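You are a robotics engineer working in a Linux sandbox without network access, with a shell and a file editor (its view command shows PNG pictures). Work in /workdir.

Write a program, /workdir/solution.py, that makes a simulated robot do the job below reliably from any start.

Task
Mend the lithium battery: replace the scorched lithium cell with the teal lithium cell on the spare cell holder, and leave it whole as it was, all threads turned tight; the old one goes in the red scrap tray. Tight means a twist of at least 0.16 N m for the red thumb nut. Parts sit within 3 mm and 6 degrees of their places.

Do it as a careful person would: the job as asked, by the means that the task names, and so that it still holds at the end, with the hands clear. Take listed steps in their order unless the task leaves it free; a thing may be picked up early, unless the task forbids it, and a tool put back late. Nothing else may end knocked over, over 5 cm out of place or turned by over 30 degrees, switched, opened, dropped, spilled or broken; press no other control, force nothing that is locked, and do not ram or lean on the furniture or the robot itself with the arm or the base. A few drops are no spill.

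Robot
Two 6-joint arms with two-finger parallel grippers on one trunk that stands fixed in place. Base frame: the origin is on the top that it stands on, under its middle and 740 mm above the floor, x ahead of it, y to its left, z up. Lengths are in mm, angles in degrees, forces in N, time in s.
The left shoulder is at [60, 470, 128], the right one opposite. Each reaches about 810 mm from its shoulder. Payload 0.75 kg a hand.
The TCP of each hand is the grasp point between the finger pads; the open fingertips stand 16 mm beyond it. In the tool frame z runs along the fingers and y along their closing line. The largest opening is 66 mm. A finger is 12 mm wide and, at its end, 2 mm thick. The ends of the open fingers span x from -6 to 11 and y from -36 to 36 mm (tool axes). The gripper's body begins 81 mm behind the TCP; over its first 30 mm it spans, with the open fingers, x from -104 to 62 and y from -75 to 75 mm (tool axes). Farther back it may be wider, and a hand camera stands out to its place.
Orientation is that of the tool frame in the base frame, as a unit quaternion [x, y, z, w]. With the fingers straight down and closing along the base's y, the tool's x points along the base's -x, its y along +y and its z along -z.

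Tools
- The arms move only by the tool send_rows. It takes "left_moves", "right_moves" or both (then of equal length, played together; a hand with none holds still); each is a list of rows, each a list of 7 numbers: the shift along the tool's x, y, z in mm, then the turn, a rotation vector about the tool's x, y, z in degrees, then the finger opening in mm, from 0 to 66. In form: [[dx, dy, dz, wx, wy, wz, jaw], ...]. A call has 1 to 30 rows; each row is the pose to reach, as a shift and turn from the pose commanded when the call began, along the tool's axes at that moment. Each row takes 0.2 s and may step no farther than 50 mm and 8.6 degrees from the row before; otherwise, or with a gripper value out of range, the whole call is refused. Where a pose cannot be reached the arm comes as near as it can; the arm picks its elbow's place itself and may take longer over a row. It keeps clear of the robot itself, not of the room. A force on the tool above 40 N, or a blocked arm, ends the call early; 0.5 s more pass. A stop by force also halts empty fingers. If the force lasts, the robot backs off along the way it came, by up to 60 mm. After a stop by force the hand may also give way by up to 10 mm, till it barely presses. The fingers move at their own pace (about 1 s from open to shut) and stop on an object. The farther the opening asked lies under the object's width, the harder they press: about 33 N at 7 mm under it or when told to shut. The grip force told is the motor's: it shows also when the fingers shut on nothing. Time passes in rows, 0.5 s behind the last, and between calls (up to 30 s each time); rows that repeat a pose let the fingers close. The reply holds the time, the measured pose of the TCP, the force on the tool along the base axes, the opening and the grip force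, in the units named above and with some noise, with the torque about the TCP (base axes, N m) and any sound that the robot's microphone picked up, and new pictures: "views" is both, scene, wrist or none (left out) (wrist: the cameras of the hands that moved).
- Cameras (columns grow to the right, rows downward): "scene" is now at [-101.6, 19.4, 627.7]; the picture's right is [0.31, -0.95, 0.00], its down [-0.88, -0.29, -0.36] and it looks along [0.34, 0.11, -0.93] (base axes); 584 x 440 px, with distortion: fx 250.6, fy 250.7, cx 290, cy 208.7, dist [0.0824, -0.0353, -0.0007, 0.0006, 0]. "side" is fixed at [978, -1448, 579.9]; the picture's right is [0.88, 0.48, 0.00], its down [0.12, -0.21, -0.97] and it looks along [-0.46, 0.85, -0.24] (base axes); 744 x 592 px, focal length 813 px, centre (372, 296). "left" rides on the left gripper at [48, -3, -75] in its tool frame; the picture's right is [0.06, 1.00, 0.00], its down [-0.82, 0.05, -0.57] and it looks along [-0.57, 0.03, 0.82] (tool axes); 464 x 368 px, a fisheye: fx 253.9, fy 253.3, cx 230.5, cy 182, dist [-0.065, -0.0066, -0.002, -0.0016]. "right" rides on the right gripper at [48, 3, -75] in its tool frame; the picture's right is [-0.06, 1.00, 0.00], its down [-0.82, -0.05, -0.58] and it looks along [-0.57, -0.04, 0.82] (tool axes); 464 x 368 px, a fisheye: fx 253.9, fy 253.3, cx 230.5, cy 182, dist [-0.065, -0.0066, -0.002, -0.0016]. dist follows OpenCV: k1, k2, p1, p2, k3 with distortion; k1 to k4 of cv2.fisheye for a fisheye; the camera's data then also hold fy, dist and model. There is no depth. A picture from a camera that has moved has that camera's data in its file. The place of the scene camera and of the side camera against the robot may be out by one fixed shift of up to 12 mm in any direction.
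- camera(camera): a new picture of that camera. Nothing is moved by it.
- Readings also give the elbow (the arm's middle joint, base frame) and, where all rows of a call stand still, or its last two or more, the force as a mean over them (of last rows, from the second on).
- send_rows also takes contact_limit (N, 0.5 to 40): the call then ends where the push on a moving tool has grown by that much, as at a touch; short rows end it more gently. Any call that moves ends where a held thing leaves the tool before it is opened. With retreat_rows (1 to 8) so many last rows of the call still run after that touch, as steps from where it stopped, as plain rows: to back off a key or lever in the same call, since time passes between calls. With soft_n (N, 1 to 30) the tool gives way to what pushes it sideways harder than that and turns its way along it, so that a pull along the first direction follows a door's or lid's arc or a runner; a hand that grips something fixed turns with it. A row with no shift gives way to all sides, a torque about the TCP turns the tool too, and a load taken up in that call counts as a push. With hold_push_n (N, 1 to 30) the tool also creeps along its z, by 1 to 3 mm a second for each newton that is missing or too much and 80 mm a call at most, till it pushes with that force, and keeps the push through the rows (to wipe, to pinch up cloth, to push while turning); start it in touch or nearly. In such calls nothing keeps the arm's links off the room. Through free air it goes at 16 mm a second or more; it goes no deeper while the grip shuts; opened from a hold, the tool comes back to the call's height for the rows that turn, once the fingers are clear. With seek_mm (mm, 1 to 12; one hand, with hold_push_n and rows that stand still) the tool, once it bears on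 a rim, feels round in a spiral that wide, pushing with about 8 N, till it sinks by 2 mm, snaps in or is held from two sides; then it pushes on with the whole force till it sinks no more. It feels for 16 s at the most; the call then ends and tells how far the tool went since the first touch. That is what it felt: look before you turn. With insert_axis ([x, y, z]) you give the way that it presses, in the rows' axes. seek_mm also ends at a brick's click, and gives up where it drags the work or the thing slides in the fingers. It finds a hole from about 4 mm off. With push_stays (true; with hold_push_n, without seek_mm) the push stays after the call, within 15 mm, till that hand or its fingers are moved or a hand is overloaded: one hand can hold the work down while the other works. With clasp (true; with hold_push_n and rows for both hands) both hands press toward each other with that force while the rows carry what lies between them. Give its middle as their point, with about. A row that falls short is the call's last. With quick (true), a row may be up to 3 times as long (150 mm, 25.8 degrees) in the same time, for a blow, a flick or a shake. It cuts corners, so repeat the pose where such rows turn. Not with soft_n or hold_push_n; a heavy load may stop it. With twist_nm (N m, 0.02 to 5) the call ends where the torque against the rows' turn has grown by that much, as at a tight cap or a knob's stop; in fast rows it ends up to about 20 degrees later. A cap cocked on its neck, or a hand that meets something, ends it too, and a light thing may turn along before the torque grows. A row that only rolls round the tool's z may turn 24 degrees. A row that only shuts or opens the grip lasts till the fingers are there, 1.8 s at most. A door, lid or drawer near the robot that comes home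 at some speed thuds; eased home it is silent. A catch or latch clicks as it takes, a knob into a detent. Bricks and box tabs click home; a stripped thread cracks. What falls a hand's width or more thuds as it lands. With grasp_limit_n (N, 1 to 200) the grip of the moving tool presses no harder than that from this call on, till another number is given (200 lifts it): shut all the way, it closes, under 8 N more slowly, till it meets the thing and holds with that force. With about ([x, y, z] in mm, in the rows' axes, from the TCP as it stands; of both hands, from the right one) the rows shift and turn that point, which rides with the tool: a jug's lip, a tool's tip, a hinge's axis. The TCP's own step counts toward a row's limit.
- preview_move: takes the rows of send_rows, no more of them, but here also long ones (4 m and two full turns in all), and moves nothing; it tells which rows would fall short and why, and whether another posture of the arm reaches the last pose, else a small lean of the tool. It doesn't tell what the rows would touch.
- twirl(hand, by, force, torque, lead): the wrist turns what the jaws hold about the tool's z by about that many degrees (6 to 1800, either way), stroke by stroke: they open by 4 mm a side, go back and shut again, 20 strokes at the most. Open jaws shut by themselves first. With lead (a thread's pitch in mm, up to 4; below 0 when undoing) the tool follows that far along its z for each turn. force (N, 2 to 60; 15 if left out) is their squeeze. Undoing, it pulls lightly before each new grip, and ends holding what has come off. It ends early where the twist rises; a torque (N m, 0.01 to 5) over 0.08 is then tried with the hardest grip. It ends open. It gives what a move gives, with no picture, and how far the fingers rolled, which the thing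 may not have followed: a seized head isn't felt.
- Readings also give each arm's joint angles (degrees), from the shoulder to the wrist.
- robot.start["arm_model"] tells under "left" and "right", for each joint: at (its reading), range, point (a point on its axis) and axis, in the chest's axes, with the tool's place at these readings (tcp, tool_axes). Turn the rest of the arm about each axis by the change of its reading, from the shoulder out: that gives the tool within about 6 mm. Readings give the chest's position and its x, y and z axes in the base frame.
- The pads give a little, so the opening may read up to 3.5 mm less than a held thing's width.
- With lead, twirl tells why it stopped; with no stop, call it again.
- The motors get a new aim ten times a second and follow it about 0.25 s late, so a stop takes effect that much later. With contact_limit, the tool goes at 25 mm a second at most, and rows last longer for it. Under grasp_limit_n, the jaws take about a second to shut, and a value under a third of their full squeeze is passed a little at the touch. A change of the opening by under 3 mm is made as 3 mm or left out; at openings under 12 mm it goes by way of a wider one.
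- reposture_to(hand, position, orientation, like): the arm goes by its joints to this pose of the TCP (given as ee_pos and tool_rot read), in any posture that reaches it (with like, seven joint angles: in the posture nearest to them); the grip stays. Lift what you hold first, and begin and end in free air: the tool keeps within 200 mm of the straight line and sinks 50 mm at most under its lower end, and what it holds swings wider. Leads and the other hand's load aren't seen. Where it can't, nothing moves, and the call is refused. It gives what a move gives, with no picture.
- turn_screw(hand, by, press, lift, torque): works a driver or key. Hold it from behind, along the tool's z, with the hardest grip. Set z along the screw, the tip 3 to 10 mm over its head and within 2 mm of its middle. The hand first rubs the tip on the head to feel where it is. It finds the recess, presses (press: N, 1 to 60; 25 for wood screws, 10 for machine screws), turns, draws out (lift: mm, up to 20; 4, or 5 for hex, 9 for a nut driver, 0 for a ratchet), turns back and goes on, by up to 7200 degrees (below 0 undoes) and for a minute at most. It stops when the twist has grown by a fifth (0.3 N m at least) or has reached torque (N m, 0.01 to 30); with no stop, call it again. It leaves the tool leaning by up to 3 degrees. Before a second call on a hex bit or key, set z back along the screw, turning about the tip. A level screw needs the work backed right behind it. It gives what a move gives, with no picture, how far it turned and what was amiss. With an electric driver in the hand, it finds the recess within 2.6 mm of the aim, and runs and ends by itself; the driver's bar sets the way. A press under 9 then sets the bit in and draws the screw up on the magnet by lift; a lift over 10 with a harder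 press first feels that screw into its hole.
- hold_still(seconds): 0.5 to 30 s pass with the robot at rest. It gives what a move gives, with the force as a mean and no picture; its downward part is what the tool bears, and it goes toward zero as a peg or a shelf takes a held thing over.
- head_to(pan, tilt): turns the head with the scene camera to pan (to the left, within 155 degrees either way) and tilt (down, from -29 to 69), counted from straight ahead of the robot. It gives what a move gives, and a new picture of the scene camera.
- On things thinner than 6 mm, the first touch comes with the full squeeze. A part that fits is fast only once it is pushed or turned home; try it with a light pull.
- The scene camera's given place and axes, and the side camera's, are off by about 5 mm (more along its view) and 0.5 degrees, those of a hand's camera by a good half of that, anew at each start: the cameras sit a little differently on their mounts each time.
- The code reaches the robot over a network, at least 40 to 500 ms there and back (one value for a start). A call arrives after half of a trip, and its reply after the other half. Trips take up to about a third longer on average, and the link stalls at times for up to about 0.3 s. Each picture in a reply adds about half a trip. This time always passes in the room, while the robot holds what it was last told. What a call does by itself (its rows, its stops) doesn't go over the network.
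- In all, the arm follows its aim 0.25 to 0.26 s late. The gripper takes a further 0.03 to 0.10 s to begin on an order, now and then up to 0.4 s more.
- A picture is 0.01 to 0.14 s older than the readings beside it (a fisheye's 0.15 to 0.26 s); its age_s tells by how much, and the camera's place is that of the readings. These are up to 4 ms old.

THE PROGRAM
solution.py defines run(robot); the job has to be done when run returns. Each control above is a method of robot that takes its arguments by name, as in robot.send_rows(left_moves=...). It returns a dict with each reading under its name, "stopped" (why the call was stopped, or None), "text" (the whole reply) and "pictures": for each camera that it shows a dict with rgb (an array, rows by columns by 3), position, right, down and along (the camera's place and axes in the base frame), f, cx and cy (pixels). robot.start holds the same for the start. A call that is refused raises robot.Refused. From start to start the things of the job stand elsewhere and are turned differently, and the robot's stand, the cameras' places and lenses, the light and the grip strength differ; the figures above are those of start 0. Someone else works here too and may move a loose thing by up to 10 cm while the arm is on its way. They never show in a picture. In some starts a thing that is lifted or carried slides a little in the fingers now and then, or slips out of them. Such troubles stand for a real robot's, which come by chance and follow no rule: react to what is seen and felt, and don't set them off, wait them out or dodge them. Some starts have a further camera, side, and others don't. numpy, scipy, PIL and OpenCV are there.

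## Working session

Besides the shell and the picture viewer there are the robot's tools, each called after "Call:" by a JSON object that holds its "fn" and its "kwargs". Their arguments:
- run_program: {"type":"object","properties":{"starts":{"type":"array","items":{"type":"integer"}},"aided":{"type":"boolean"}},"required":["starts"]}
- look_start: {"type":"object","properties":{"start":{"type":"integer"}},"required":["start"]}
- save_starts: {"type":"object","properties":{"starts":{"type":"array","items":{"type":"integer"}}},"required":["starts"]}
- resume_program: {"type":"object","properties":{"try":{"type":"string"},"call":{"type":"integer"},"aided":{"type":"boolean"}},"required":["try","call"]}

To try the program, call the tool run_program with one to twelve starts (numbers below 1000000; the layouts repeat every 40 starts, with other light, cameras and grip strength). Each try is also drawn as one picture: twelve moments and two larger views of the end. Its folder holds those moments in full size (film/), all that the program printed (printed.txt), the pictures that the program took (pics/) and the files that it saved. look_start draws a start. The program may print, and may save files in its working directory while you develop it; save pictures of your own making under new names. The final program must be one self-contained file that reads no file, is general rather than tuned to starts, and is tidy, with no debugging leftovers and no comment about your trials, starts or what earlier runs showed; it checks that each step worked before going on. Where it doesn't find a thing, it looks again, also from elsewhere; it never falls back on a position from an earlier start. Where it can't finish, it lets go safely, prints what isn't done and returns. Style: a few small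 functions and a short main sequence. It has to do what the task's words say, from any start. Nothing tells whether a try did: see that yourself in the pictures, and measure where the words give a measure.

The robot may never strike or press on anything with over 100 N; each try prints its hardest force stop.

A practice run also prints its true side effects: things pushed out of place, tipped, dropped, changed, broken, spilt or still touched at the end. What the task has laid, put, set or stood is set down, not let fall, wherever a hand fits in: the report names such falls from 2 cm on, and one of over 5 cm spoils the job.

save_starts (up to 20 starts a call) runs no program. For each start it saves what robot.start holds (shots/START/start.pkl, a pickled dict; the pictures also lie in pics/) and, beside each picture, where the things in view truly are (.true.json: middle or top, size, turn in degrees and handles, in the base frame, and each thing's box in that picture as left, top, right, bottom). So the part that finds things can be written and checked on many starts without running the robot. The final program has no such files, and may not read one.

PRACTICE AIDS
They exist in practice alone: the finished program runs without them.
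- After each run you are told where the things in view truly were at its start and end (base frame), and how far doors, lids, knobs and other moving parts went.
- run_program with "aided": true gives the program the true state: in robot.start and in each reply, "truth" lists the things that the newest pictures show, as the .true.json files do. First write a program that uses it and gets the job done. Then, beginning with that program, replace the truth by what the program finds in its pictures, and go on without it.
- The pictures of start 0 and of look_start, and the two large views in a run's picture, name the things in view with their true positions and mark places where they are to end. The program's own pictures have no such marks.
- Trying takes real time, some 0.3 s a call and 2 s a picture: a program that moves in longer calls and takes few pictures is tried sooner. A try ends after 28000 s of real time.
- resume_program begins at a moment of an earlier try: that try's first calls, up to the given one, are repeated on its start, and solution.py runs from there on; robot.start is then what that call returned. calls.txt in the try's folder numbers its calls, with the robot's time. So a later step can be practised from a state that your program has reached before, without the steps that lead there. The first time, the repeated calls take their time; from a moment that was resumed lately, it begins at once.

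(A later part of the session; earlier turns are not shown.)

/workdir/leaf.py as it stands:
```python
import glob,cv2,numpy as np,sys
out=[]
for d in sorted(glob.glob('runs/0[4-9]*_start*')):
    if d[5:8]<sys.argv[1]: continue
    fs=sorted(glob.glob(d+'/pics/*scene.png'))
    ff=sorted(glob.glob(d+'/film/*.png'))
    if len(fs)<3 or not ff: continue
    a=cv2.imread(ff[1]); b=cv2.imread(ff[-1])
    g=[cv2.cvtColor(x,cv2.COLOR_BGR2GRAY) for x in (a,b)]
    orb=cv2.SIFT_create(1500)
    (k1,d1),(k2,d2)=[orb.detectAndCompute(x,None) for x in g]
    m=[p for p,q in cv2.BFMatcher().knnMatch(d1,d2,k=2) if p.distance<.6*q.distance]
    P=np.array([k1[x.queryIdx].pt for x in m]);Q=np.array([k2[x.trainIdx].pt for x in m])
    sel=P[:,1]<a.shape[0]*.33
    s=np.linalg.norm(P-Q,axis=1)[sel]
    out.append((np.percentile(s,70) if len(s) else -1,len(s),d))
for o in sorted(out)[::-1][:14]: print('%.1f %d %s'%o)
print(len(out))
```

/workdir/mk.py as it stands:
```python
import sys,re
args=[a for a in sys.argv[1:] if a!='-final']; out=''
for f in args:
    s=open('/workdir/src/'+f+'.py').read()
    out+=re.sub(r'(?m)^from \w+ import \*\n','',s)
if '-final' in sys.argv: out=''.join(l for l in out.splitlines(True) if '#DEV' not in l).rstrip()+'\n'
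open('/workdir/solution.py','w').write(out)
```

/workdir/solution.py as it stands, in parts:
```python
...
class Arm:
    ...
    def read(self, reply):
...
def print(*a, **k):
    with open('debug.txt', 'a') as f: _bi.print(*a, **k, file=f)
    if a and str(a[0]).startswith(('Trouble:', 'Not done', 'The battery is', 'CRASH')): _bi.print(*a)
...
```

```bash
cd /workdir; cat src/vis.py
```

```text
from geo import *
# ---------------------------------------------------------------- pictures and shapes

BENCH, GREY, DARK, BLACK = (135, 170, 125), (118, 116, 107), (58, 57, 52), (35, 30, 30)
RED, TEAL, BROWN, WHITE = (205, 60, 48), (56, 170, 150), (65, 45, 35), (225, 220, 210)
ORANGE, BLUE, BRASS, BEIGE = (230, 120, 35), (35, 65, 150), (200, 160, 70), (215, 205, 175)


def box(x, y, z0, z1, length, width, colour):
    return [0, x, y, (z0 + z1) / 2, length / 2, width / 2, (z1 - z0) / 2, *colour]


def rod(x, y, z0, z1, width, colour):
    return [1, *box(x, y, z0, z1, width, width, colour)[1:]]


def shifted(shape, place):
    return shape + np.r_[0, place, np.zeros(6)]


def corners(shape):
    return (shape[:, None, 1:4] + shape[:, None, 4:7] * grid([-1, 1], [-1, 1], [-1, 1])).reshape(-1, 3)


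def cast(shape, T, rays):
    """Distance and colour at which rays from the origin meet a shape placed at T."""
    eye, half = inv(T)[:3, 3] - shape[:, 1:4], shape[:, 4:7]
    d = (rays @ T[:3, :3])[:, None] + 1e-9
    near, far = (-eye - half * np.sign(d)) / d, (-eye + half * np.sign(d)) / d
    a, b = (d[..., :2] ** 2).sum(-1), (d[..., :2] * eye[:, :2]).sum(-1)
    square = b * b - a * ((eye[:, :2] ** 2).sum(-1) - half[:, 0] ** 2)
    root, is_rod = np.sqrt(abs(square)) * np.sign(square), shape[:, 0] > 0
    enter = np.where(is_rod, (-b - root) / a, near[..., :2].max(-1))
    leave = np.where(is_rod, (-b + root) / a, far[..., :2].min(-1))
    depth = np.maximum(enter, near[..., 2])
    depth[(depth > np.minimum(leave, far[..., 2])) | (depth < 0)] = 1e4
    hit = np.arange(len(rays)), depth.argmin(1)
    return depth[hit], shape[hit[1], 7:] * np.where(enter[hit] > near[..., 2][hit], .7, 1)[:, None]


def paint(bodies, rays):
    depth, colour = np.full(len(rays), 9e3), np.tile(np.array(BENCH, float), (len(rays), 1))
    for shape, T in bodies:
        d, c = cast(shape, T, rays)
        colour[d < depth] = c[d < depth]
        depth = np.minimum(depth, d)
    return depth, colour


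def outline(shape, eye):
    """Points on a shape's edges as seen from the eye, and the edges' directions."""
    rows = []
    for solid in shape:
        middle, half = solid[1:4], solid[4:7]
        levels = np.array([[0, 0, 1], [0, 0, -1]])[:2 if half[2] > .3 else 1]
        if solid[0]:
            angles = np.linspace(0, 2 * np.pi, max(12, int(4 * half[0])), endpoint=False)
            ring = np.c_[np.cos(angles), np.sin(angles), 0 * angles]
            rows += [np.c_[middle + (ring + z) * half, np.cross([0, 0, 1], ring)] for z in levels]
            x, y, _ = eye - middle
            angles = np.arctan2(y, x) + np.arccos(min(1, half[0] / np.hypot(x, y))) * np.array([1, -1])
            uprights, lines = np.c_[np.cos(angles), np.sin(angles), 0 * angles], []
        else:
            uprights = np.array([[1, 1, 0], [1, -1, 0], [-1, -1, 0], [-1, 1, 0]])
            lines = [(uprights[i] + z, uprights[i - 1] + z) for z in levels for i in range(4)]
        for a, b in lines + [(c - levels[0], c + levels[0]) for c in uprights]:
            count = int(norm((b - a) * half) / 2.5)
            along = (np.arange(count)[:, None] + .5) / max(count, 1)
            rows.append(np.c_[middle + (a + along * (b - a)) * half, np.tile(unit(b - a), (count, 1))])
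    return np.hsplit(np.vstack(rows), 2)


class View:
    """A picture with its lens; T is the camera's pose and mask the pixels that show the room."""

    def __init__(self, picture, T=None):
        self.rgb = picture['rgb']
        self.image = cv2.GaussianBlur(self.rgb.astype(np.float32), (0, 0), .7)
        self.fisheye, self.dist = picture.get('model') == 'fisheye', np.array(picture.get('dist', np.zeros(5)), float)
        fx, fy = picture['f'], picture.get('fy', picture['f'])
        self.K = np.array([[fx, 0, picture['cx']], [0, fy, picture['cy']], [0, 0, 1]])
        given = frame(picture['position'], np.c_[picture['right'], picture['down'], picture['along']])
        self.T = given if T is None else T
        self.mask = np.zeros(self.rgb.shape[:2], np.uint8)
        cv2.circle(self.mask, (int(picture['cx']), int(picture['cy'])), 245 if self.fisheye else 999, 1, -1)
        self.mask[:3] = self.mask[-3:] = self.mask[:, :3] = self.mask[:, -3:] = 0

    def pixels(self, points):
        """Where points in the camera's frame appear."""
        k, r = self.dist, norm(points[..., :2]) + 1e-9
        if self.fisheye:
            t = np.arctan2(r, points[..., 2])
            bent = t * np.polyval([*k[::-1], 1], t * t)
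        else:
            t = np.minimum(r / np.maximum(points[..., 2], 1e-3), 1.7)
            bent = t * np.polyval([k[4], k[1], k[0], 1], t * t)
        return points[..., :2] * (bent / r)[..., None] * np.diag(self.K)[:2] + self.K[:2, 2]

    def rays(self, pixels):
        undistort = cv2.fisheye.undistortPoints if self.fisheye else cv2.undistortPoints
        xy = undistort(np.array(pixels, float).reshape(-1, 1, 2), self.K, self.dist)[:, 0]
        return unit(np.c_[xy, np.ones(len(xy))])

    def sample(self, pixels, image=None):
        image, spots = self.image if image is None else image, pixels.reshape(len(pixels), -1, 2).astype(np.float32)
        values = cv2.remap(image, spots, None, cv2.INTER_CUBIC, borderMode=cv2.BORDER_REPLICATE)
        return values.reshape(*pixels.shape[:-1], -1)

    def shows(self, pixels):
        column, row = np.clip(np.round(pixels).astype(int), 0, np.array(self.mask.shape[::-1]) - 1).T
        return self.mask[row, column] > 0

    def across(self, T, points, directions):
        """Pixels of edge points and the edges' normals in the picture."""
        pixels = self.pixels(apply(T, points))
        along = unit(self.pixels(apply(T, points + .1 * directions)) - pixels)
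        return pixels, along[:, ::-1] * [-1, 1]

    def edges(self, shape, T, others=()):
        """The visible edge points of a shape at T (camera frame), with the change of colour due across each."""
        points, directions = outline(shape, inv(T)[:3, 3])
        pixels, normals = self.across(T, points, directions)
        seen, bodies = apply(T, points), [(shape, T), *others]
        keep = self.shows(pixels) & (seen[:, 2] > 10)
        keep[keep] = paint(bodies, unit(seen[keep]))[0] > norm(seen[keep]) - .5
        change = np.zeros_like(points)
        if keep.any():
            sides = [paint(bodies, self.rays((pixels + side * normals)[keep]))[1] for side in (1, -1)]
            change[keep] = sides[0] - sides[1]
        change -= .5 * change.mean(1, keepdims=True)
        keep = norm(change) > 15
        return points[keep], directions[keep], unit(change[keep])

    def snap(self, pixels, normals, change, reach):
        """The nearby pixels at which the colour changes as it should, and how clearly (0 to 1)."""
        steps = np.arange(-reach - 1, reach + 1.1, .5)
        profile = (self.sample(pixels[:, None] + normals[:, None] * steps[:, None]) * change[:, None]).sum(-1)
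        slope = profile[:, 2:] - profile[:, :-2]
        a, b, c, steps = slope[:, :-2], slope[:, 1:-1], slope[:, 2:], steps[2:-2]
        peaks = b * (b >= a) * (b >= c)
        peak = np.arange(len(b)), (peaks * np.exp(-.5 * (steps / reach) ** 2)).argmax(1)
        shift = steps[peak[1]] + .25 * np.clip((a - c)[peak] / np.minimum((a - 2 * b + c)[peak], -1e-6), -2, 2)
        return pixels + shift[:, None] * normals, np.clip((peaks[peak] - 3) / 10, 0, 1)

    def search(self, edges, poses, blur):
        """The pose among many whose edges match the picture best."""
        points, directions, change = (a[::len(a) // 150 + 1] for a in edges)
        step = self.across(poses[len(poses) // 2], points, directions)[1] * blur * 1.6
        image, scores = cv2.GaussianBlur(self.image, (0, 0), blur), []
        for some in np.array_split(poses, len(poses) // 2000 + 1):
            pixels = self.pixels(points @ some[:, :3, :3].transpose(0, 2, 1) + some[:, None, :3, 3])
            match = ((self.sample(pixels + step, image) - self.sample(pixels - step, image)) * change).sum(-1)
            scores.append(np.tanh(np.maximum(match, -10) / 40).mean(1))
        return poses[np.concatenate(scores).argmax()]

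    def refine(self, edges_at, prior, slack, T, reaches):
        """Pulls the pose T onto the edges in the picture; gives it, the share of edges met and their weight."""
        v, hold = to_vector(inv(prior) @ T), 1 / np.square(slack)
        for reach in reaches:
            points, directions, change = edges_at(prior @ to_pose(v))
            if len(points) < 12:
                return T, 0, np.diag(hold)
            pixels, normals = self.across(prior @ to_pose(v), points, directions)
            found, clear = self.snap(pixels, normals, change, reach)

            def miss(v):
                return ((self.pixels(apply(prior @ to_pose(v), points)) - found) * normals).sum(1)

            for _ in range(4):
                r = miss(v)
                J = np.stack([miss(v + .01 * e) - r for e in np.eye(6)], 1) / .01
                weighted = J.T * clear / (4 + (8 * r / reach) ** 2)
                v = v - np.linalg.solve(weighted @ J + np.diag(hold), weighted @ r + hold * v)
        self.last = points, prior @ to_pose(v), clear * (abs(miss(v)) < 1)  #DEV
        return prior @ to_pose(v), np.mean(clear * (abs(miss(v)) < 1)), weighted @ J

    def fit(self, shape, guess, pivot, reach, turn, slack, others=()):
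        """Match and pose of a shape that lies within reach and turn of the guess, along the pivot's axes."""
        to_camera, inside = inv(self.T), inv(pivot) @ guess
        others = [(s, to_camera @ T) for s, T in others]

        def edges_at(T):
            points, directions, change = self.edges(shape, T @ inside, others)
            return apply(inside, points), directions @ inside[:3, :3].T, change

        T = prior = to_camera @ pivot
        for blur in (3, 1.2):
            edges, step = edges_at(T), 1.6 * blur * norm(prior[:3, 3]) / self.K[0, 0]
            if len(edges[0]) < 12:
                return 0, guess
            swing = min(turn, np.degrees(step / abs(edges[0][:, :2]).max())) or 1
            moves = grid(span(reach, step), span(reach, step), [0], span(turn, swing))
            T = self.search(edges, T @ np.array([flat(*move) for move in moves]), blur)
            reach, turn = min(reach, 1.5 * step), min(turn, 1.5 * swing)
        T, match, self.weight = self.refine(edges_at, prior, slack, T, (5, 3, 2, 1.5))
        return match, self.T @ T @ inside

    def settle(self, shape, guess, reach, turn, others=(), rise=2):
        """Match and pose of a shape that rests level, within about rise of the guessed height."""
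        points = apply(guess, corners(shape))
        pivot = flat(*points.mean(0)[:2], points[:, 2].max(), yaw_of(guess))
        match, T = self.fit(shape, guess, pivot, reach, turn, [9 + reach, 9 + reach, rise, .7, .7, .1 + turn], others)
        move = inv(pivot) @ T @ inv(guess) @ pivot
        return match, pivot @ flat(*move[:3, 3], yaw_of(move)) @ inv(pivot) @ guess
```

View /workdir/runs/067_start1110/film.png

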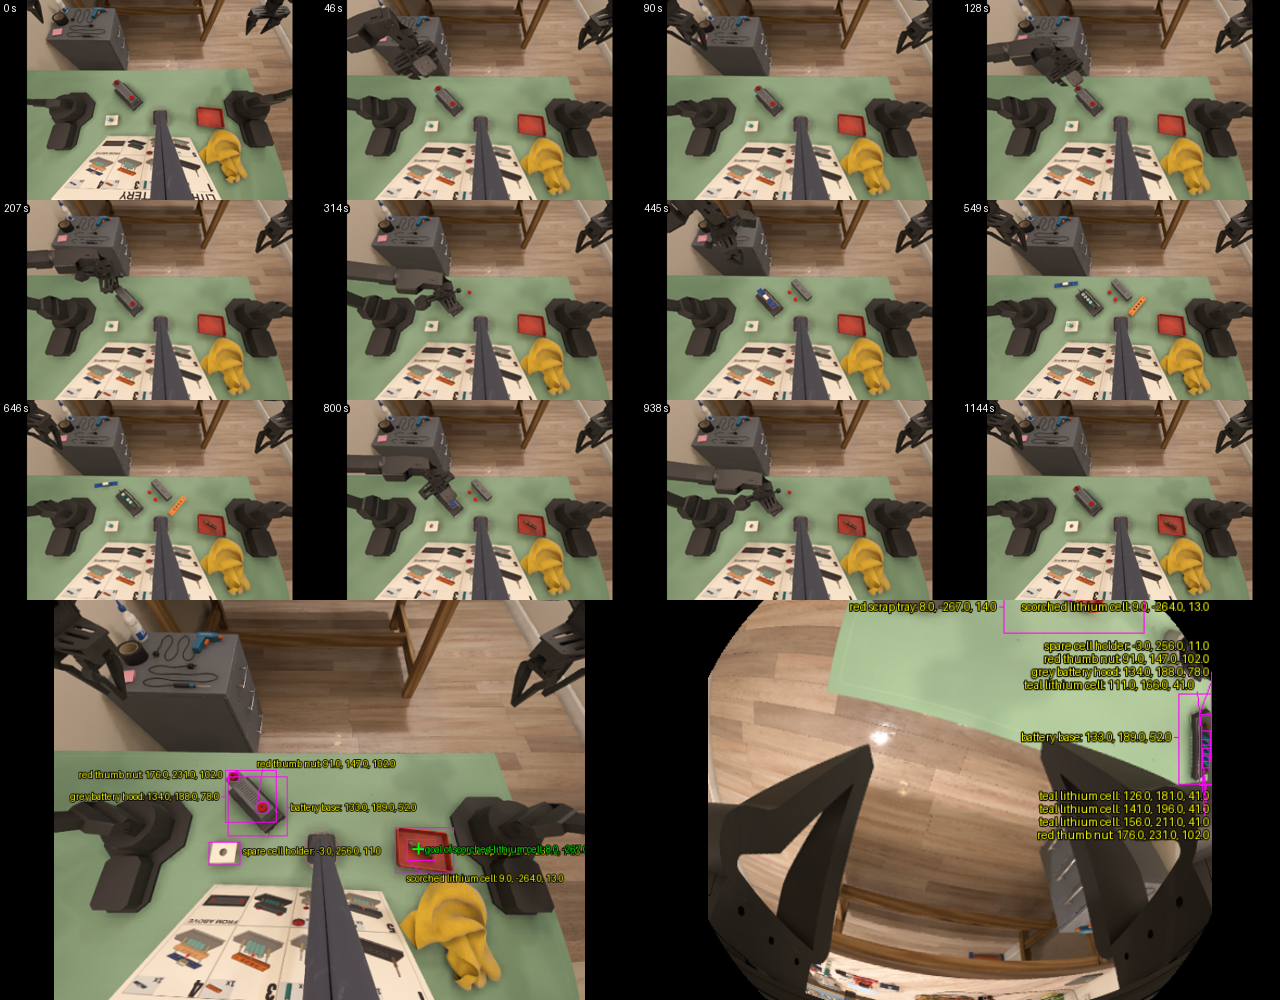

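```bash
cd /workdir; python3 mk.py -final geo vis parts scene arm job; python3 -m py_compile solution.py; awk 'length>120 {print FILENAME": "FNR": "length}' solution.py; wc -l solution.py; grep -n "REC\|DEV\|print(\|open(\|truth\|SAVED" solution.py; grep -n "#" solution.py; cat > lint.py <<'EOF'
import ast,builtins,collections
src=open('solution.py').read(); t=ast.parse(src)
names=collections.Counter(n.id for n in ast.walk(t) if isinstance(n,ast.Name) and isinstance(n.ctx,ast.Load))
attrs=collections.Counter(n.attr for n in ast.walk(t) if isinstance(n,ast.Attribute) and isinstance(n.ctx,ast.Load))
for n in ast.walk(t):
    if isinstance(n,(ast.FunctionDef,ast.ClassDef)) and not names[n.name] and not attrs[n.name] and n.name not in('run','__init__'): print('unused def',n.name)
    if isinstance(n,ast.Attribute) and isinstance(n.ctx,ast.Store) and not attrs[n.attr]: print('unused attr',n.attr)
for n in t.body:
    if isinstance(n,ast.Assign):
        for x in ast.walk(n.targets[0]):
            if isinstance(x,ast.Name) and not names[x.id]: print('unused const',x.id)
for f in ast.walk(t):
    if isinstance(f,ast.FunctionDef):
        st={x.id for x in ast.walk(f) if isinstance(x,ast.Name) and isinstance(x.ctx,ast.Store)}|{a.arg for a in f.args.args}
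        ld={x.id for x in ast.walk(f) if isinstance(x,ast.Name) and isinstance(x.ctx,ast.Load)}
        u=st-ld-{'_','self'}
        if u: print('unused local',f.name,u)
        if f.end_lineno-f.lineno>22: print('long',f.name,f.end_lineno-f.lineno+1)
EOF
python3 lint.py; grep -n -B3 -A1 "^# -----" solution.py | head -60
```

```text
1318 solution.py
1291:                print('Trouble:', error)
1318:    print('Not done: ' + ', '.join(step[0] for step in todo) if todo else 'The battery is mended.')
13:# ---------------------------------------------------------------- poses (4 x 4, mm and degrees)
91:# ---------------------------------------------------------------- pictures and shapes
295:# ---------------------------------------------------------------- the shapes of the things
311:# ---------------------------------------------------------------- the bench from above
401:# ---------------------------------------------------------------- the arms
404:PRESS = 6  # Aiming this far below a gripped nut keeps the light battery from turning along.
686:# ---------------------------------------------------------------- the things of the job
950:# ---------------------------------------------------------------- handling
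1007:            # The board can cling to the hood's sleeves; it comes loose slowly and has to do so on the posts.
1186:    # ------------------------------------------------------------ steps
1279:                lost.least_match *= .85  # It was there after all, so it shows poorly in this light.
unused attr thing
long calibrate 24
long insert 32
10-from scipy.spatial.transform import Rotation
11-
12-
13:# ---------------------------------------------------------------- poses (4 x 4, mm and degrees)
14-
--
88-    return np.arange(-round(half / step), round(half / step) + 1) * step
89-
90-
91:# ---------------------------------------------------------------- pictures and shapes
92-
--
292-        return match, pivot @ flat(*move[:3, 3], yaw_of(move)) @ inv(pivot) @ guess
293-
294-
295:# ---------------------------------------------------------------- the shapes of the things
296-
--
308-TRAY = np.array([box(0, 0, 0, 28, 130, 100, RED)])
309-
310-
311:# ---------------------------------------------------------------- the bench from above
312-
--
398-        return self.space[tuple(np.moveaxis(cells.astype(int), -1, 0))].min(-1)
399-
400-
401:# ---------------------------------------------------------------- the arms
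402-
--
683-        return guess @ flat(x[14], x[15], 0, x[16]), np.sqrt(np.mean(miss(x) ** 2))
684-
685-
686:# ---------------------------------------------------------------- the things of the job
687-
--
947-        raise Trouble('the battery is nowhere to be seen')
948-
949-
950:# ---------------------------------------------------------------- handling
951-
```

```bash
cd /workdir; cp solution.py old/final_v2.py; grep -h "SOUND" runs/0{54,55,57,59,60,61,62,63,67}_*/debug.txt | sed 's/[0-9.]\+/N/g' | cut -c1-140 | sort | uniq -c | sort -rn | head
```

```text
      1    SOUND heard: thud
```

Call:
{"fn": "run_program", "kwargs": {"starts": [1113,1114,1116,1117,1119,1120,1122,1123,1124,1125,1126,1127]}}

```text
start 1113: the program ran to its end; ended at 1107 s after 459 calls; force stops 0; side effects: none; picture: runs/068_start1113/film.png
truly, at the start (base frame, mm): battery base middle [181.0, 62.0, 52.0], turned -146.0 degrees; teal lithium cell middle [207.0, 80.0, 41.0], turned -146.0 degrees; teal lithium cell middle [190.0, 68.0, 41.0], turned -146.0 degrees; teal lithium cell middle [271.0, -170.0, 33.0], turned -136.0 degrees; teal lithium cell middle [155.0, 45.0, 41.0], turned -146.0 degrees; grey battery hood middle [181.0, 62.0, 78.0], turned -146.0 degrees; red thumb nut middle [231.0, 96.0, 102.0], turned -146.0 degrees; red thumb nut middle [131.0, 29.0, 102.0], turned -146.0 degrees; scorched lithium cell middle [173.0, 56.0, 41.0], turned -146.0 degrees; red scrap tray top [261.0, 232.0, 4.0], turned -103.0 degrees; red scrap tray middle [261.0, 232.0, 14.0], turned -103.0 degrees; spare cell holder middle [283.0, -237.0, 11.0], turned -82.0 degrees; yellow polishing cloth middle [423.0, 360.0, 18.0], its own corners [[497.0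, 340.0, 1.0], [512.0, 424.0, 7.0], [339.0, 337.0, 1.0], [414.0, 234.0, 1.0]], 29% lying open; battery leaflet middle [473.0, 14.0, 133.0], turned -93.0 degrees
truly, at the end (base frame, mm): battery base middle [181.0, 64.0, 52.0], turned -146.0 degrees; teal lithium cell middle [208.0, 81.0, 41.0], turned -146.0 degrees; teal lithium cell middle [190.0, 69.0, 41.0], turned -146.0 degrees; teal lithium cell middle [173.0, 58.0, 41.0], turned -172.0 degrees; teal lithium cell middle [155.0, 46.0, 41.0], turned -146.0 degrees; grey battery hood middle [182.0, 63.0, 78.0], turned -146.0 degrees; red thumb nut middle [231.0, 97.0, 102.0], turned -159.0 degrees; red thumb nut middle [131.0, 30.0, 102.0], turned 12.0 degrees; scorched lithium cell middle [261.0, 232.0, 13.0], turned -148.0 degrees; red scrap tray top [261.0, 232.0, 4.0], turned -103.0 degrees; red scrap tray middle [261.0, 232.0, 14.0], turned -103.0 degrees; spare cell holder middle [283.0, -237.0, 11.0], turned -82.0 degrees; yellow polishing cloth middle [423.0, 360.0, 18.0], its own corners [[497.0, 340.0, 1.0], [512.0, 424.0, 7.0], [339.0, 337.0, 1.0], [414.0, 234.0, 1.0]], 29% lying open
The battery is mended.

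start 1114: the program ran to its end; ended at 1088 s after 465 calls; force stops 0; side effects: none; picture: runs/068_start1114/film.png
truly, at the start (base frame, mm): battery base middle [204.0, 27.0, 52.0], turned -125.0 degrees; teal lithium cell middle [222.0, 53.0, 41.0], turned -125.0 degrees; teal lithium cell middle [210.0, 36.0, 41.0], turned -125.0 degrees; teal lithium cell middle [163.0, -270.0, 33.0], turned 41.0 degrees; teal lithium cell middle [186.0, 1.0, 41.0], turned -125.0 degrees; grey battery hood middle [204.0, 27.0, 78.0], turned -125.0 degrees; red thumb nut middle [238.0, 77.0, 102.0], turned -125.0 degrees; red thumb nut middle [170.0, -22.0, 102.0], turned -125.0 degrees; scorched lithium cell middle [198.0, 19.0, 41.0], turned -125.0 degrees; red scrap tray top [194.0, 254.0, 4.0], turned -93.0 degrees; battery leaflet middle [458.0, -58.0, 133.0], turned -90.0 degrees; yellow polishing cloth middle [373.0, 310.0, 18.0], its own corners [[447.0, 290.0, 1.0], [462.0, 374.0, 7.0], [289.0, 287.0, 1.0], [364.0, 184.0, 1.0]], 29% lying open; spare cell holder middle [238.0, -248.0, 11.0], turned -72.0 degrees; red scrap tray middle [194.0, 254.0, 14.0], turned -93.0 degrees
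truly, at the end (base frame, mm): battery base middle [205.0, 26.0, 52.0], turned -123.0 degrees; teal lithium cell middle [222.0, 52.0, 41.0], turned -123.0 degrees; teal lithium cell middle [211.0, 35.0, 41.0], turned -123.0 degrees; teal lithium cell middle [200.0, 17.0, 41.0], turned 29.0 degrees; teal lithium cell middle [188.0, -1.0, 41.0], turned -123.0 degrees; grey battery hood middle [205.0, 27.0, 78.0], turned -123.0 degrees; red thumb nut middle [237.0, 76.0, 102.0], turned 175.0 degrees; red thumb nut middle [172.0, -25.0, 102.0], turned -122.0 degrees; scorched lithium cell middle [197.0, 256.0, 13.0], turned -33.0 degrees; red scrap tray top [194.0, 254.0, 4.0], turned -93.0 degrees; spare cell holder middle [238.0, -248.0, 11.0], turned -72.0 degrees; red scrap tray middle [194.0, 254.0, 14.0], turned -93.0 degrees; yellow polishing cloth middle [373.0, 310.0, 18.0], its own corners [[447.0, 290.0, 1.0], [462.0, 374.0, 7.0], [289.0, 287.0, 1.0], [364.0, 184.0, 1.0]], 29% lying open; battery leaflet middle [458.0, -58.0, 133.0], turned -90.0 degrees
The battery is mended.

start 1116: the program ran to its end; ended at 1192 s after 477 calls; force stops 0; side effects: none; picture: runs/068_start1116/film.png
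truly, at the start (base frame, mm): battery base middle [200.0, -38.0, 52.0], turned -69.0 degrees; teal lithium cell middle [189.0, -8.0, 41.0], turned -69.0 degrees; teal lithium cell middle [197.0, -28.0, 41.0], turned -69.0 degrees; teal lithium cell middle [212.0, -288.0, 33.0], turned 92.0 degrees; teal lithium cell middle [212.0, -67.0, 41.0], turned -69.0 degrees; grey battery hood middle [200.0, -38.0, 78.0], turned -69.0 degrees; red thumb nut middle [179.0, 18.0, 102.0], turned -69.0 degrees; red thumb nut middle [222.0, -94.0, 102.0], turned -69.0 degrees; scorched lithium cell middle [204.0, -48.0, 41.0], turned -69.0 degrees; red scrap tray top [251.0, 167.0, 4.0], turned -86.0 degrees; battery leaflet middle [460.0, -123.0, 133.0], turned -84.0 degrees; red scrap tray middle [251.0, 167.0, 14.0], turned -86.0 degrees; spare cell holder middle [261.0, -262.0, 11.0], turned -92.0 degrees; yellow polishing cloth middle [423.0, 310.0, 18.0], its own corners [[497.0, 290.0, 1.0], [512.0, 374.0, 7.0], [339.0, 288.0, 1.0], [414.0, 185.0, 1.0]], 29% lying open
truly, at the end (base frame, mm): battery base middle [198.0, -41.0, 52.0], turned -73.0 degrees; teal lithium cell middle [189.0, -11.0, 41.0], turned -73.0 degrees; teal lithium cell middle [195.0, -31.0, 41.0], turned -73.0 degrees; teal lithium cell middle [201.0, -51.0, 41.0], turned 159.0 degrees; teal lithium cell middle [207.0, -71.0, 41.0], turned -73.0 degrees; grey battery hood middle [197.0, -40.0, 78.0], turned -73.0 degrees; red thumb nut middle [180.0, 17.0, 102.0], turned -80.0 degrees; red thumb nut middle [215.0, -98.0, 102.0], turned -116.0 degrees; scorched lithium cell middle [245.0, 168.0, 13.0], turned -116.0 degrees; red scrap tray top [251.0, 167.0, 4.0], turned -86.0 degrees; spare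 cell holder middle [261.0, -262.0, 11.0], turned -92.0 degrees; yellow polishing cloth middle [423.0, 310.0, 18.0], its own corners [[497.0, 290.0, 1.0], [512.0, 374.0, 7.0], [339.0, 288.0, 1.0], [414.0, 185.0, 1.0]], 29% lying open; red scrap tray middle [251.0, 167.0, 14.0], turned -86.0 degrees; battery leaflet middle [460.0, -123.0, 133.0], turned -84.0 degrees
The battery is mended.

start 1117: the program ran to its end; ended at 1177 s after 475 calls; force stops 0; side effects: none; picture: runs/068_start1117/film.png
truly, at the start (base frame, mm): battery base middle [188.0, 37.0, 52.0], turned -55.0 degrees; teal lithium cell middle [170.0, 63.0, 41.0], turned -55.0 degrees; teal lithium cell middle [182.0, 45.0, 41.0], turned -55.0 degrees; teal lithium cell middle [242.0, -129.0, 33.0], turned 93.0 degrees; teal lithium cell middle [206.0, 11.0, 41.0], turned -55.0 degrees; grey battery hood middle [188.0, 37.0, 78.0], turned -55.0 degrees; red thumb nut middle [154.0, 86.0, 102.0], turned -55.0 degrees; red thumb nut middle [222.0, -12.0, 102.0], turned -55.0 degrees; scorched lithium cell middle [194.0, 28.0, 41.0], turned -55.0 degrees; red scrap tray top [213.0, 289.0, 4.0], turned -78.0 degrees; red scrap tray middle [213.0, 289.0, 14.0], turned -78.0 degrees; yellow polishing cloth middle [373.0, 410.0, 18.0], its own corners [[447.0, 390.0, 1.0], [462.0, 474.0, 7.0], [289.0, 387.0, 1.0], [364.0, 284.0, 1.0]], 29% lying open; battery leaflet middle [404.0, 63.0, 133.0], turned -86.0 degrees; spare cell holder middle [222.0, -192.0, 11.0], turned -75.0 degrees
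truly, at the end (base frame, mm): battery base middle [183.0, 33.0, 52.0], turned -62.0 degrees; teal lithium cell middle [168.0, 61.0, 41.0], turned -63.0 degrees; teal lithium cell middle [178.0, 42.0, 41.0], turned -63.0 degrees; teal lithium cell middle [187.0, 24.0, 41.0], turned 89.0 degrees; teal lithium cell middle [197.0, 5.0, 41.0], turned -62.0 degrees; grey battery hood middle [183.0, 34.0, 78.0], turned -62.0 degrees; red thumb nut middle [155.0, 86.0, 102.0], turned 158.0 degrees; red thumb nut middle [211.0, -20.0, 102.0], turned -177.0 degrees; scorched lithium cell middle [220.0, 294.0, 13.0], turned -2.0 degrees; red scrap tray top [213.0, 289.0, 4.0], turned -78.0 degrees; red scrap tray middle [213.0, 289.0, 14.0], turned -78.0 degrees; yellow polishing cloth middle [373.0, 410.0, 18.0], its own corners [[447.0, 390.0, 1.0], [462.0, 474.0, 7.0], [289.0, 387.0, 1.0], [364.0, 284.0, 1.0]], 29% lying open; spare cell holder middle [222.0, -192.0, 11.0], turned -75.0 degrees; battery leaflet middle [404.0, 63.0, 133.0], turned -86.0 degrees
The battery is mended.

start 1119: the program ran to its end; ended at 1215 s after 486 calls; force stops 0; side effects: none; picture: runs/068_start1119/film.png
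truly, at the start (base frame, mm): battery base middle [180.0, 34.0, 52.0], turned -129.0 degrees; teal lithium cell middle [200.0, 59.0, 41.0], turned -129.0 degrees; teal lithium cell middle [187.0, 42.0, 41.0], turned -129.0 degrees; teal lithium cell middle [163.0, -241.0, 33.0], turned 26.0 degrees; teal lithium cell middle [160.0, 10.0, 41.0], turned -129.0 degrees; grey battery hood middle [180.0, 34.0, 78.0], turned -129.0 degrees; red thumb nut middle [218.0, 81.0, 102.0], turned -129.0 degrees; red thumb nut middle [142.0, -12.0, 102.0], turned -129.0 degrees; scorched lithium cell middle [174.0, 26.0, 41.0], turned -129.0 degrees; red scrap tray top [196.0, 219.0, 4.0], turned -95.0 degrees; battery leaflet middle [447.0, -81.0, 133.0], turned -93.0 degrees; yellow polishing cloth middle [373.0, 310.0, 18.0], its own corners [[447.0, 290.0, 1.0], [462.0, 374.0, 7.0], [289.0, 288.0, 1.0], [364.0, 185.0, 1.0]], 29% lying open; red scrap tray middle [196.0, 219.0, 14.0], turned -95.0 degrees; spare cell holder middle [227.0, -295.0, 11.0], turned -87.0 degrees
truly, at the end (base frame, mm): battery base middle [184.0, 29.0, 52.0], turned -131.0 degrees; teal lithium cell middle [204.0, 53.0, 41.0], turned -131.0 degrees; teal lithium cell middle [191.0, 37.0, 41.0], turned -131.0 degrees; teal lithium cell middle [177.0, 21.0, 41.0], turned 8.0 degrees; teal lithium cell middle [163.0, 5.0, 41.0], turned -131.0 degrees; grey battery hood middle [183.0, 29.0, 78.0], turned -131.0 degrees; red thumb nut middle [223.0, 75.0, 102.0], turned 172.0 degrees; red thumb nut middle [144.0, -16.0, 102.0], turned 5.0 degrees; scorched lithium cell middle [204.0, 218.0, 13.0], turned -49.0 degrees; red scrap tray top [196.0, 219.0, 4.0], turned -95.0 degrees; spare cell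 holder middle [227.0, -295.0, 11.0], turned -87.0 degrees; yellow polishing cloth middle [373.0, 310.0, 18.0], its own corners [[447.0, 290.0, 1.0], [462.0, 374.0, 7.0], [289.0, 288.0, 1.0], [364.0, 185.0, 1.0]], 29% lying open; red scrap tray middle [196.0, 219.0, 14.0], turned -95.0 degrees; battery leaflet middle [447.0, -81.0, 133.0], turned -93.0 degrees
The battery is mended.

start 1120: the program ran to its end; ended at 1151 s after 489 calls; force stops 0; side effects: none; picture: runs/068_start1120/film.png
truly, at the start (base frame, mm): battery base middle [139.0, 150.0, 52.0], turned 68.0 degrees; teal lithium cell middle [128.0, 121.0, 41.0], turned 68.0 degrees; teal lithium cell middle [136.0, 140.0, 41.0], turned 68.0 degrees; teal lithium cell middle [-43.0, 235.0, 33.0], turned 146.0 degrees; teal lithium cell middle [151.0, 179.0, 41.0], turned 68.0 degrees; grey battery hood middle [139.0, 150.0, 78.0], turned 68.0 degrees; red thumb nut middle [117.0, 95.0, 102.0], turned 68.0 degrees; red thumb nut middle [162.0, 206.0, 102.0], turned 68.0 degrees; scorched lithium cell middle [143.0, 160.0, 41.0], turned 68.0 degrees; red scrap tray top [8.0, -198.0, 4.0], turned 88.0 degrees; spare cell holder middle [0.0, 270.0, 11.0], turned 90.0 degrees
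truly, at the end (base frame, mm): battery base middle [124.0, 156.0, 52.0], turned 77.0 degrees; teal lithium cell middle [117.0, 125.0, 41.0], turned 77.0 degrees; teal lithium cell middle [122.0, 146.0, 41.0], turned 77.0 degrees; teal lithium cell middle [126.0, 166.0, 41.0], turned 133.0 degrees; teal lithium cell middle [131.0, 187.0, 41.0], turned 77.0 degrees; grey battery hood middle [125.0, 156.0, 78.0], turned 77.0 degrees; red thumb nut middle [111.0, 97.0, 102.0], turned -72.0 degrees; red thumb nut middle [137.0, 214.0, 102.0], turned 52.0 degrees; scorched lithium cell middle [-7.0, -187.0, 13.0], turned -58.0 degrees; red scrap tray top [8.0, -198.0, 4.0], turned 88.0 degrees; spare cell holder middle [0.0, 270.0, 11.0], turned 90.0 degrees; red scrap tray middle [8.0, -198.0, 14.0], turned 88.0 degrees
The battery is mended.

start 1122: the program ran to its end; ended at 1125 s after 487 calls; force stops 0; side effects: none; picture: runs/068_start1122/film.png
truly, at the start (base frame, mm): battery base middle [164.0, 17.0, 52.0], turned -137.0 degrees; teal lithium cell middle [187.0, 38.0, 41.0], turned -137.0 degrees; teal lithium cell middle [172.0, 24.0, 41.0], turned -137.0 degrees; teal lithium cell middle [229.0, -263.0, 37.0], turned -94.0 degrees; teal lithium cell middle [141.0, -5.0, 41.0], turned -137.0 degrees; grey battery hood middle [164.0, 17.0, 78.0], turned -137.0 degrees; red thumb nut middle [208.0, 58.0, 102.0], turned -137.0 degrees; red thumb nut middle [120.0, -24.0, 102.0], turned -137.0 degrees; scorched lithium cell middle [156.0, 10.0, 41.0], turned -137.0 degrees; red scrap tray top [194.0, 197.0, 4.0], turned -93.0 degrees; battery leaflet middle [393.0, -133.0, 133.0], turned -93.0 degrees; yellow polishing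 cloth middle [373.0, 310.0, 18.0], its own corners [[447.0, 290.0, 1.0], [462.0, 374.0, 7.0], [289.0, 287.0, 1.0], [364.0, 184.0, 1.0]], 29% lying open; red scrap tray middle [194.0, 197.0, 14.0], turned -93.0 degrees; spare cell holder middle [229.0, -263.0, 11.0], turned -94.0 degrees
truly, at the end (base frame, mm): battery base middle [164.0, 15.0, 52.0], turned -136.0 degrees; teal lithium cell middle [187.0, 37.0, 41.0], turned -136.0 degrees; teal lithium cell middle [171.0, 22.0, 41.0], turned -136.0 degrees; teal lithium cell middle [157.0, 7.0, 41.0], turned 128.0 degrees; teal lithium cell middle [141.0, -7.0, 41.0], turned -136.0 degrees; grey battery hood middle [165.0, 15.0, 78.0], turned -136.0 degrees; red thumb nut middle [207.0, 56.0, 102.0], turned -127.0 degrees; red thumb nut middle [121.0, -27.0, 102.0], turned 132.0 degrees; scorched lithium cell middle [197.0, 203.0, 13.0], turned -64.0 degrees; red scrap tray top [194.0, 197.0, 4.0], turned -93.0 degrees; spare cell holder middle [229.0, -263.0, 11.0], turned -94.0 degrees; yellow polishing cloth middle [373.0, 310.0, 18.0], its own corners [[447.0, 290.0, 1.0], [462.0, 374.0, 7.0], [289.0, 287.0, 1.0], [364.0, 184.0, 1.0]], 29% lying open; red scrap tray middle [194.0, 197.0, 14.0], turned -93.0 degrees; battery leaflet middle [393.0, -133.0, 133.0], turned -93.0 degrees
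Trouble: the nut is not where it was
The battery is mended.

start 1123: the program ran to its end; ended at 1127 s after 470 calls; force stops 0; side effects: none; picture: runs/068_start1123/film.png
truly, at the start (base frame, mm): battery base middle [188.0, -25.0, 52.0], turned -49.0 degrees; teal lithium cell middle [168.0, -1.0, 41.0], turned -49.0 degrees; teal lithium cell middle [181.0, -17.0, 41.0], turned -49.0 degrees; teal lithium cell middle [243.0, -268.0, 33.0], turned -115.0 degrees; teal lithium cell middle [209.0, -48.0, 41.0], turned -49.0 degrees; grey battery hood middle [188.0, -25.0, 78.0], turned -49.0 degrees; red thumb nut middle [149.0, 20.0, 102.0], turned -49.0 degrees; red thumb nut middle [228.0, -70.0, 102.0], turned -49.0 degrees; scorched lithium cell middle [195.0, -33.0, 41.0], turned -49.0 degrees; red scrap tray top [261.0, 230.0, 4.0], turned -80.0 degrees; battery leaflet middle [433.0, -78.0, 133.0], turned -97.0 degrees; red scrap tray middle [261.0, 230.0, 14.0], turned -80.0 degrees; spare cell holder middle [268.0, -192.0, 11.0], turned -97.0 degrees; yellow polishing cloth middle [423.0, 360.0, 18.0], its own corners [[497.0, 340.0, 1.0], [512.0, 424.0, 7.0], [339.0, 338.0, 1.0], [414.0, 235.0, 1.0]], 29% lying open
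truly, at the end (base frame, mm): battery base middle [183.0, -29.0, 52.0], turned -57.0 degrees; teal lithium cell middle [166.0, -2.0, 41.0], turned -57.0 degrees; teal lithium cell middle [177.0, -20.0, 41.0], turned -57.0 degrees; teal lithium cell middle [188.0, -38.0, 41.0], turned -72.0 degrees; teal lithium cell middle [200.0, -55.0, 41.0], turned -57.0 degrees; grey battery hood middle [183.0, -28.0, 77.0], turned -57.0 degrees; red thumb nut middle [150.0, 21.0, 102.0], turned 63.0 degrees; red thumb nut middle [216.0, -79.0, 102.0], turned 133.0 degrees; scorched lithium cell middle [264.0, 234.0, 13.0], turned -4.0 degrees; red scrap tray top [261.0, 230.0, 4.0], turned -80.0 degrees; red scrap tray middle [261.0, 230.0, 14.0], turned -80.0 degrees; yellow polishing cloth middle [423.0, 360.0, 18.0], its own corners [[497.0, 340.0, 1.0], [512.0, 424.0, 7.0], [339.0, 338.0, 1.0], [414.0, 235.0, 1.0]], 29% lying open; spare cell holder middle [268.0, -192.0, 11.0], turned -97.0 degrees; battery leaflet middle [433.0, -78.0, 133.0], turned -97.0 degrees
The battery is mended.

start 1124: the program ran to its end; ended at 1129 s after 492 calls; force stops 0; side effects: none; picture: runs/068_start1124/film.png
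truly, at the start (base frame, mm): battery base middle [236.0, -120.0, 52.0], turned -124.0 degrees; teal lithium cell middle [253.0, -93.0, 41.0], turned -124.0 degrees; teal lithium cell middle [242.0, -111.0, 41.0], turned -124.0 degrees; teal lithium cell middle [188.0, -240.0, 33.0], turned -177.0 degrees; teal lithium cell middle [218.0, -146.0, 41.0], turned -124.0 degrees; grey battery hood middle [236.0, -120.0, 78.0], turned -124.0 degrees; red thumb nut middle [269.0, -70.0, 102.0], turned -124.0 degrees; red thumb nut middle [202.0, -169.0, 102.0], turned -124.0 degrees; scorched lithium cell middle [230.0, -128.0, 41.0], turned -124.0 degrees; red scrap tray top [196.0, 200.0, 4.0], turned -86.0 degrees; battery leaflet middle [463.0, -55.0, 133.0], turned -89.0 degrees; red scrap tray middle [196.0, 200.0, 14.0], turned -86.0 degrees; spare cell holder middle [228.0, -309.0, 11.0], turned -97.0 degrees; yellow polishing cloth middle [373.0, 310.0, 18.0], its own corners [[447.0, 290.0, 1.0], [462.0, 374.0, 7.0], [289.0, 287.0, 1.0], [364.0, 184.0, 1.0]], 29% lying open
truly, at the end (base frame, mm): battery base middle [235.0, -120.0, 52.0], turned -127.0 degrees; teal lithium cell middle [254.0, -95.0, 41.0], turned -127.0 degrees; teal lithium cell middle [241.0, -111.0, 41.0], turned -127.0 degrees; teal lithium cell middle [229.0, -128.0, 41.0], turned 178.0 degrees; teal lithium cell middle [216.0, -145.0, 41.0], turned -127.0 degrees; blue contact board middle [235.0, -119.0, 82.0], turned -127.0 degrees; grey battery hood middle [235.0, -119.0, 78.0], turned -127.0 degrees; red thumb nut middle [271.0, -72.0, 102.0], turned 87.0 degrees; red thumb nut middle [199.0, -168.0, 102.0], turned 170.0 degrees; scorched lithium cell middle [225.0, 214.0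, 13.0], turned 20.0 degrees; red scrap tray top [196.0, 200.0, 4.0], turned -86.0 degrees; spare cell holder middle [228.0, -309.0, 11.0], turned -97.0 degrees; yellow polishing cloth middle [373.0, 310.0, 18.0], its own corners [[447.0, 290.0, 1.0], [462.0, 374.0, 7.0], [289.0, 287.0, 1.0], [364.0, 184.0, 1.0]], 29% lying open; red scrap tray middle [196.0, 200.0, 14.0], turned -86.0 degrees
The battery is mended.

start 1125: the program ran to its end; ended at 1240 s after 522 calls; force stops 0; side effects: none; picture: runs/068_start1125/film.png
truly, at the start (base frame, mm): battery base middle [270.0, 138.0, 52.0], turned -74.0 degrees; teal lithium cell middle [262.0, 168.0, 41.0], turned -74.0 degrees; teal lithium cell middle [267.0, 148.0, 41.0], turned -74.0 degrees; teal lithium cell middle [337.0, -74.0, 33.0], turned -15.0 degrees; teal lithium cell middle [279.0, 108.0, 41.0], turned -74.0 degrees; grey battery hood middle [270.0, 138.0, 78.0], turned -74.0 degrees; red thumb nut middle [254.0, 196.0, 102.0], turned -74.0 degrees; red thumb nut middle [286.0, 80.0, 102.0], turned -74.0 degrees; scorched lithium cell middle [273.0, 128.0, 41.0], turned -74.0 degrees; red scrap tray top [249.0, 348.0, 4.0], turned -78.0 degrees; yellow polishing cloth middle [423.0, 460.0, 18.0], its own corners [[497.0, 440.0, 1.0], [512.0, 524.0, 7.0], [339.0, 437.0, 1.0], [414.0, 334.0, 1.0]], 29% lying open; red scrap tray middle [249.0, 348.0, 14.0], turned -78.0 degrees; spare cell holder middle [280.0, -140.0, 11.0], turned -106.0 degrees
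truly, at the end (base frame, mm): battery base middle [259.0, 148.0, 52.0], turned -72.0 degrees; teal lithium cell middle [249.0, 178.0, 41.0], turned -72.0 degrees; teal lithium cell middle [255.0, 158.0, 41.0], turned -72.0 degrees; teal lithium cell middle [262.0, 138.0, 41.0], turned -126.0 degrees; teal lithium cell middle [268.0, 118.0, 41.0], turned -72.0 degrees; grey battery hood middle [259.0, 148.0, 78.0], turned -72.0 degrees; red thumb nut middle [240.0, 205.0, 102.0], turned -87.0 degrees; red thumb nut middle [277.0, 90.0, 102.0], turned -171.0 degrees; scorched lithium cell middle [244.0, 345.0, 13.0], turned 131.0 degrees; red scrap tray top [249.0, 348.0, 4.0], turned -78.0 degrees; red scrap tray middle [249.0, 348.0, 14.0], turned -78.0 degrees; yellow polishing cloth middle [423.0, 460.0, 18.0], its own corners [[497.0, 440.0, 1.0], [512.0, 524.0, 7.0], [339.0, 437.0, 1.0], [414.0, 334.0, 1.0]], 29% lying open; spare cell holder middle [280.0, -140.0, 11.0], turned -106.0 degrees
Trouble: the board is not where it was
Trouble: the board has to be taken again with the hand upright
The battery is mended.

start 1126: the program ran to its end; ended at 1205 s after 480 calls; force stops 0; side effects: none; picture: runs/068_start1126/film.png
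truly, at the start (base frame, mm): battery base middle [201.0, 75.0, 52.0], turned -65.0 degrees; teal lithium cell middle [188.0, 104.0, 41.0], turned -65.0 degrees; teal lithium cell middle [197.0, 85.0, 41.0], turned -65.0 degrees; teal lithium cell middle [218.0, -169.0, 33.0], turned 142.0 degrees; teal lithium cell middle [215.0, 47.0, 41.0], turned -65.0 degrees; grey battery hood middle [201.0, 75.0, 78.0], turned -65.0 degrees; red thumb nut middle [176.0, 129.0, 102.0], turned -65.0 degrees; red thumb nut middle [227.0, 21.0, 102.0], turned -65.0 degrees; scorched lithium cell middle [206.0, 66.0, 41.0], turned -65.0 degrees; red scrap tray top [210.0, 366.0, 4.0], turned -94.0 degrees; yellow polishing cloth middle [373.0, 460.0, 18.0], its own corners [[447.0, 440.0, 1.0], [462.0, 524.0, 7.0], [289.0, 437.0, 1.0], [364.0, 334.0, 1.0]], 29% lying open; red scrap tray middle [210.0, 366.0, 14.0], turned -94.0 degrees; battery leaflet middle [411.0, 28.0, 133.0], turned -87.0 degrees
truly, at the end (base frame, mm): battery base middle [200.0, 79.0, 52.0], turned -72.0 degrees; teal lithium cell middle [190.0, 109.0, 41.0], turned -72.0 degrees; teal lithium cell middle [197.0, 89.0, 41.0], turned -72.0 degrees; teal lithium cell middle [203.0, 69.0, 41.0], turned 156.0 degrees; teal lithium cell middle [209.0, 49.0, 41.0], turned -72.0 degrees; grey battery hood middle [200.0, 79.0, 78.0], turned -72.0 degrees; red thumb nut middle [182.0, 136.0, 102.0], turned 160.0 degrees; red thumb nut middle [218.0, 22.0, 102.0], turned 141.0 degrees; scorched lithium cell middle [211.0, 366.0, 13.0], turned 11.0 degrees; red scrap tray top [210.0, 366.0, 4.0], turned -94.0 degrees; red scrap tray middle [210.0, 366.0, 14.0], turned -94.0 degrees; yellow polishing cloth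 middle [373.0, 460.0, 18.0], its own corners [[447.0, 440.0, 1.0], [462.0, 524.0, 7.0], [289.0, 437.0, 1.0], [364.0, 334.0, 1.0]], 29% lying open; spare cell holder middle [225.0, -77.0, 11.0], turned -93.0 degrees
Trouble: the board is not where it was
The battery is mended.

start 1127: the program ran to its end; ended at 1109 s after 490 calls; force stops 0; side effects: none; picture: runs/068_start1127/film.png
truly, at the start (base frame, mm): battery base middle [184.0, 52.0, 52.0], turned -125.0 degrees; teal lithium cell middle [202.0, 78.0, 41.0], turned -125.0 degrees; teal lithium cell middle [190.0, 61.0, 41.0], turned -125.0 degrees; teal lithium cell middle [252.0, -259.0, 37.0], turned -100.0 degrees; teal lithium cell middle [166.0, 27.0, 41.0], turned -125.0 degrees; grey battery hood middle [184.0, 52.0, 78.0], turned -125.0 degrees; red thumb nut middle [218.0, 102.0, 102.0], turned -125.0 degrees; red thumb nut middle [150.0, 3.0, 102.0], turned -125.0 degrees; scorched lithium cell middle [178.0, 44.0, 41.0], turned -125.0 degrees; red scrap tray top [240.0, 270.0, 4.0], turned -90.0 degrees; yellow polishing cloth middle [423.0, 360.0, 18.0], its own corners [[497.0, 340.0, 1.0], [512.0, 424.0, 7.0], [339.0, 337.0, 1.0], [414.0, 234.0, 1.0]], 29% lying open; red scrap tray middle [240.0, 270.0, 14.0], turned -90.0 degrees; spare cell holder middle [252.0, -259.0, 11.0], turned -100.0 degrees; battery leaflet middle [432.0, 8.0, 133.0], turned -85.0 degrees
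truly, at the end (base frame, mm): battery base middle [181.0, 60.0, 52.0], turned -128.0 degrees; teal lithium cell middle [200.0, 85.0, 41.0], turned -128.0 degrees; teal lithium cell middle [187.0, 68.0, 41.0], turned -128.0 degrees; teal lithium cell middle [174.0, 52.0, 41.0], turned -101.0 degrees; teal lithium cell middle [161.0, 35.0, 41.0], turned -129.0 degrees; grey battery hood middle [181.0, 60.0, 78.0], turned -128.0 degrees; red thumb nut middle [218.0, 107.0, 102.0], turned -128.0 degrees; red thumb nut middle [144.0, 13.0, 102.0], turned 24.0 degrees; scorched lithium cell middle [256.0, 268.0, 13.0], turned -27.0 degrees; red scrap tray top [240.0, 270.0, 4.0], turned -90.0 degrees; red scrap tray middle [240.0, 270.0, 14.0], turned -90.0 degrees; spare cell holder middle [252.0, -260.0, 11.0], turned -100.0 degrees; yellow polishing cloth middle [423.0, 360.0, 18.0], its own corners [[497.0, 340.0, 1.0], [512.0, 424.0, 7.0], [339.0, 337.0, 1.0], [414.0, 234.0, 1.0]], 29% lying open
The battery is mended.
```

```bash
cd /workdir; python3 leaf.py 068; python3 - <<'EOF'
import glob,cv2,numpy as np
T=[]
for d in sorted(glob.glob('runs/068_start*')):
    f=sorted(glob.glob(d+'/film/*.png'))
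    im=cv2.imread(f[-1]); h,w=im.shape[:2]
    im=cv2.resize(im[:int(h*.72),int(w*.12):int(w*.88)],(400,285),interpolation=cv2.INTER_AREA)
    cv2.putText(im,d[-4:],(4,278),0,.6,(255,255,255),2); T.append(im)
cv2.imwrite('v/end.png',np.vstack([np.hstack(T[i:i+4]) for i in (0,4,8)]))
EOF
```

```text
1.0 69 runs/068_start1120
0.6 113 runs/068_start1125
0.5 53 runs/068_start1116
0.4 140 runs/068_start1124
0.4 84 runs/068_start1114
0.4 70 runs/068_start1119
0.4 59 runs/068_start1123
0.4 47 runs/068_start1113
0.4 90 runs/068_start1122
0.4 59 runs/068_start1126
0.4 61 runs/068_start1127
0.4 58 runs/068_start1117
12
```

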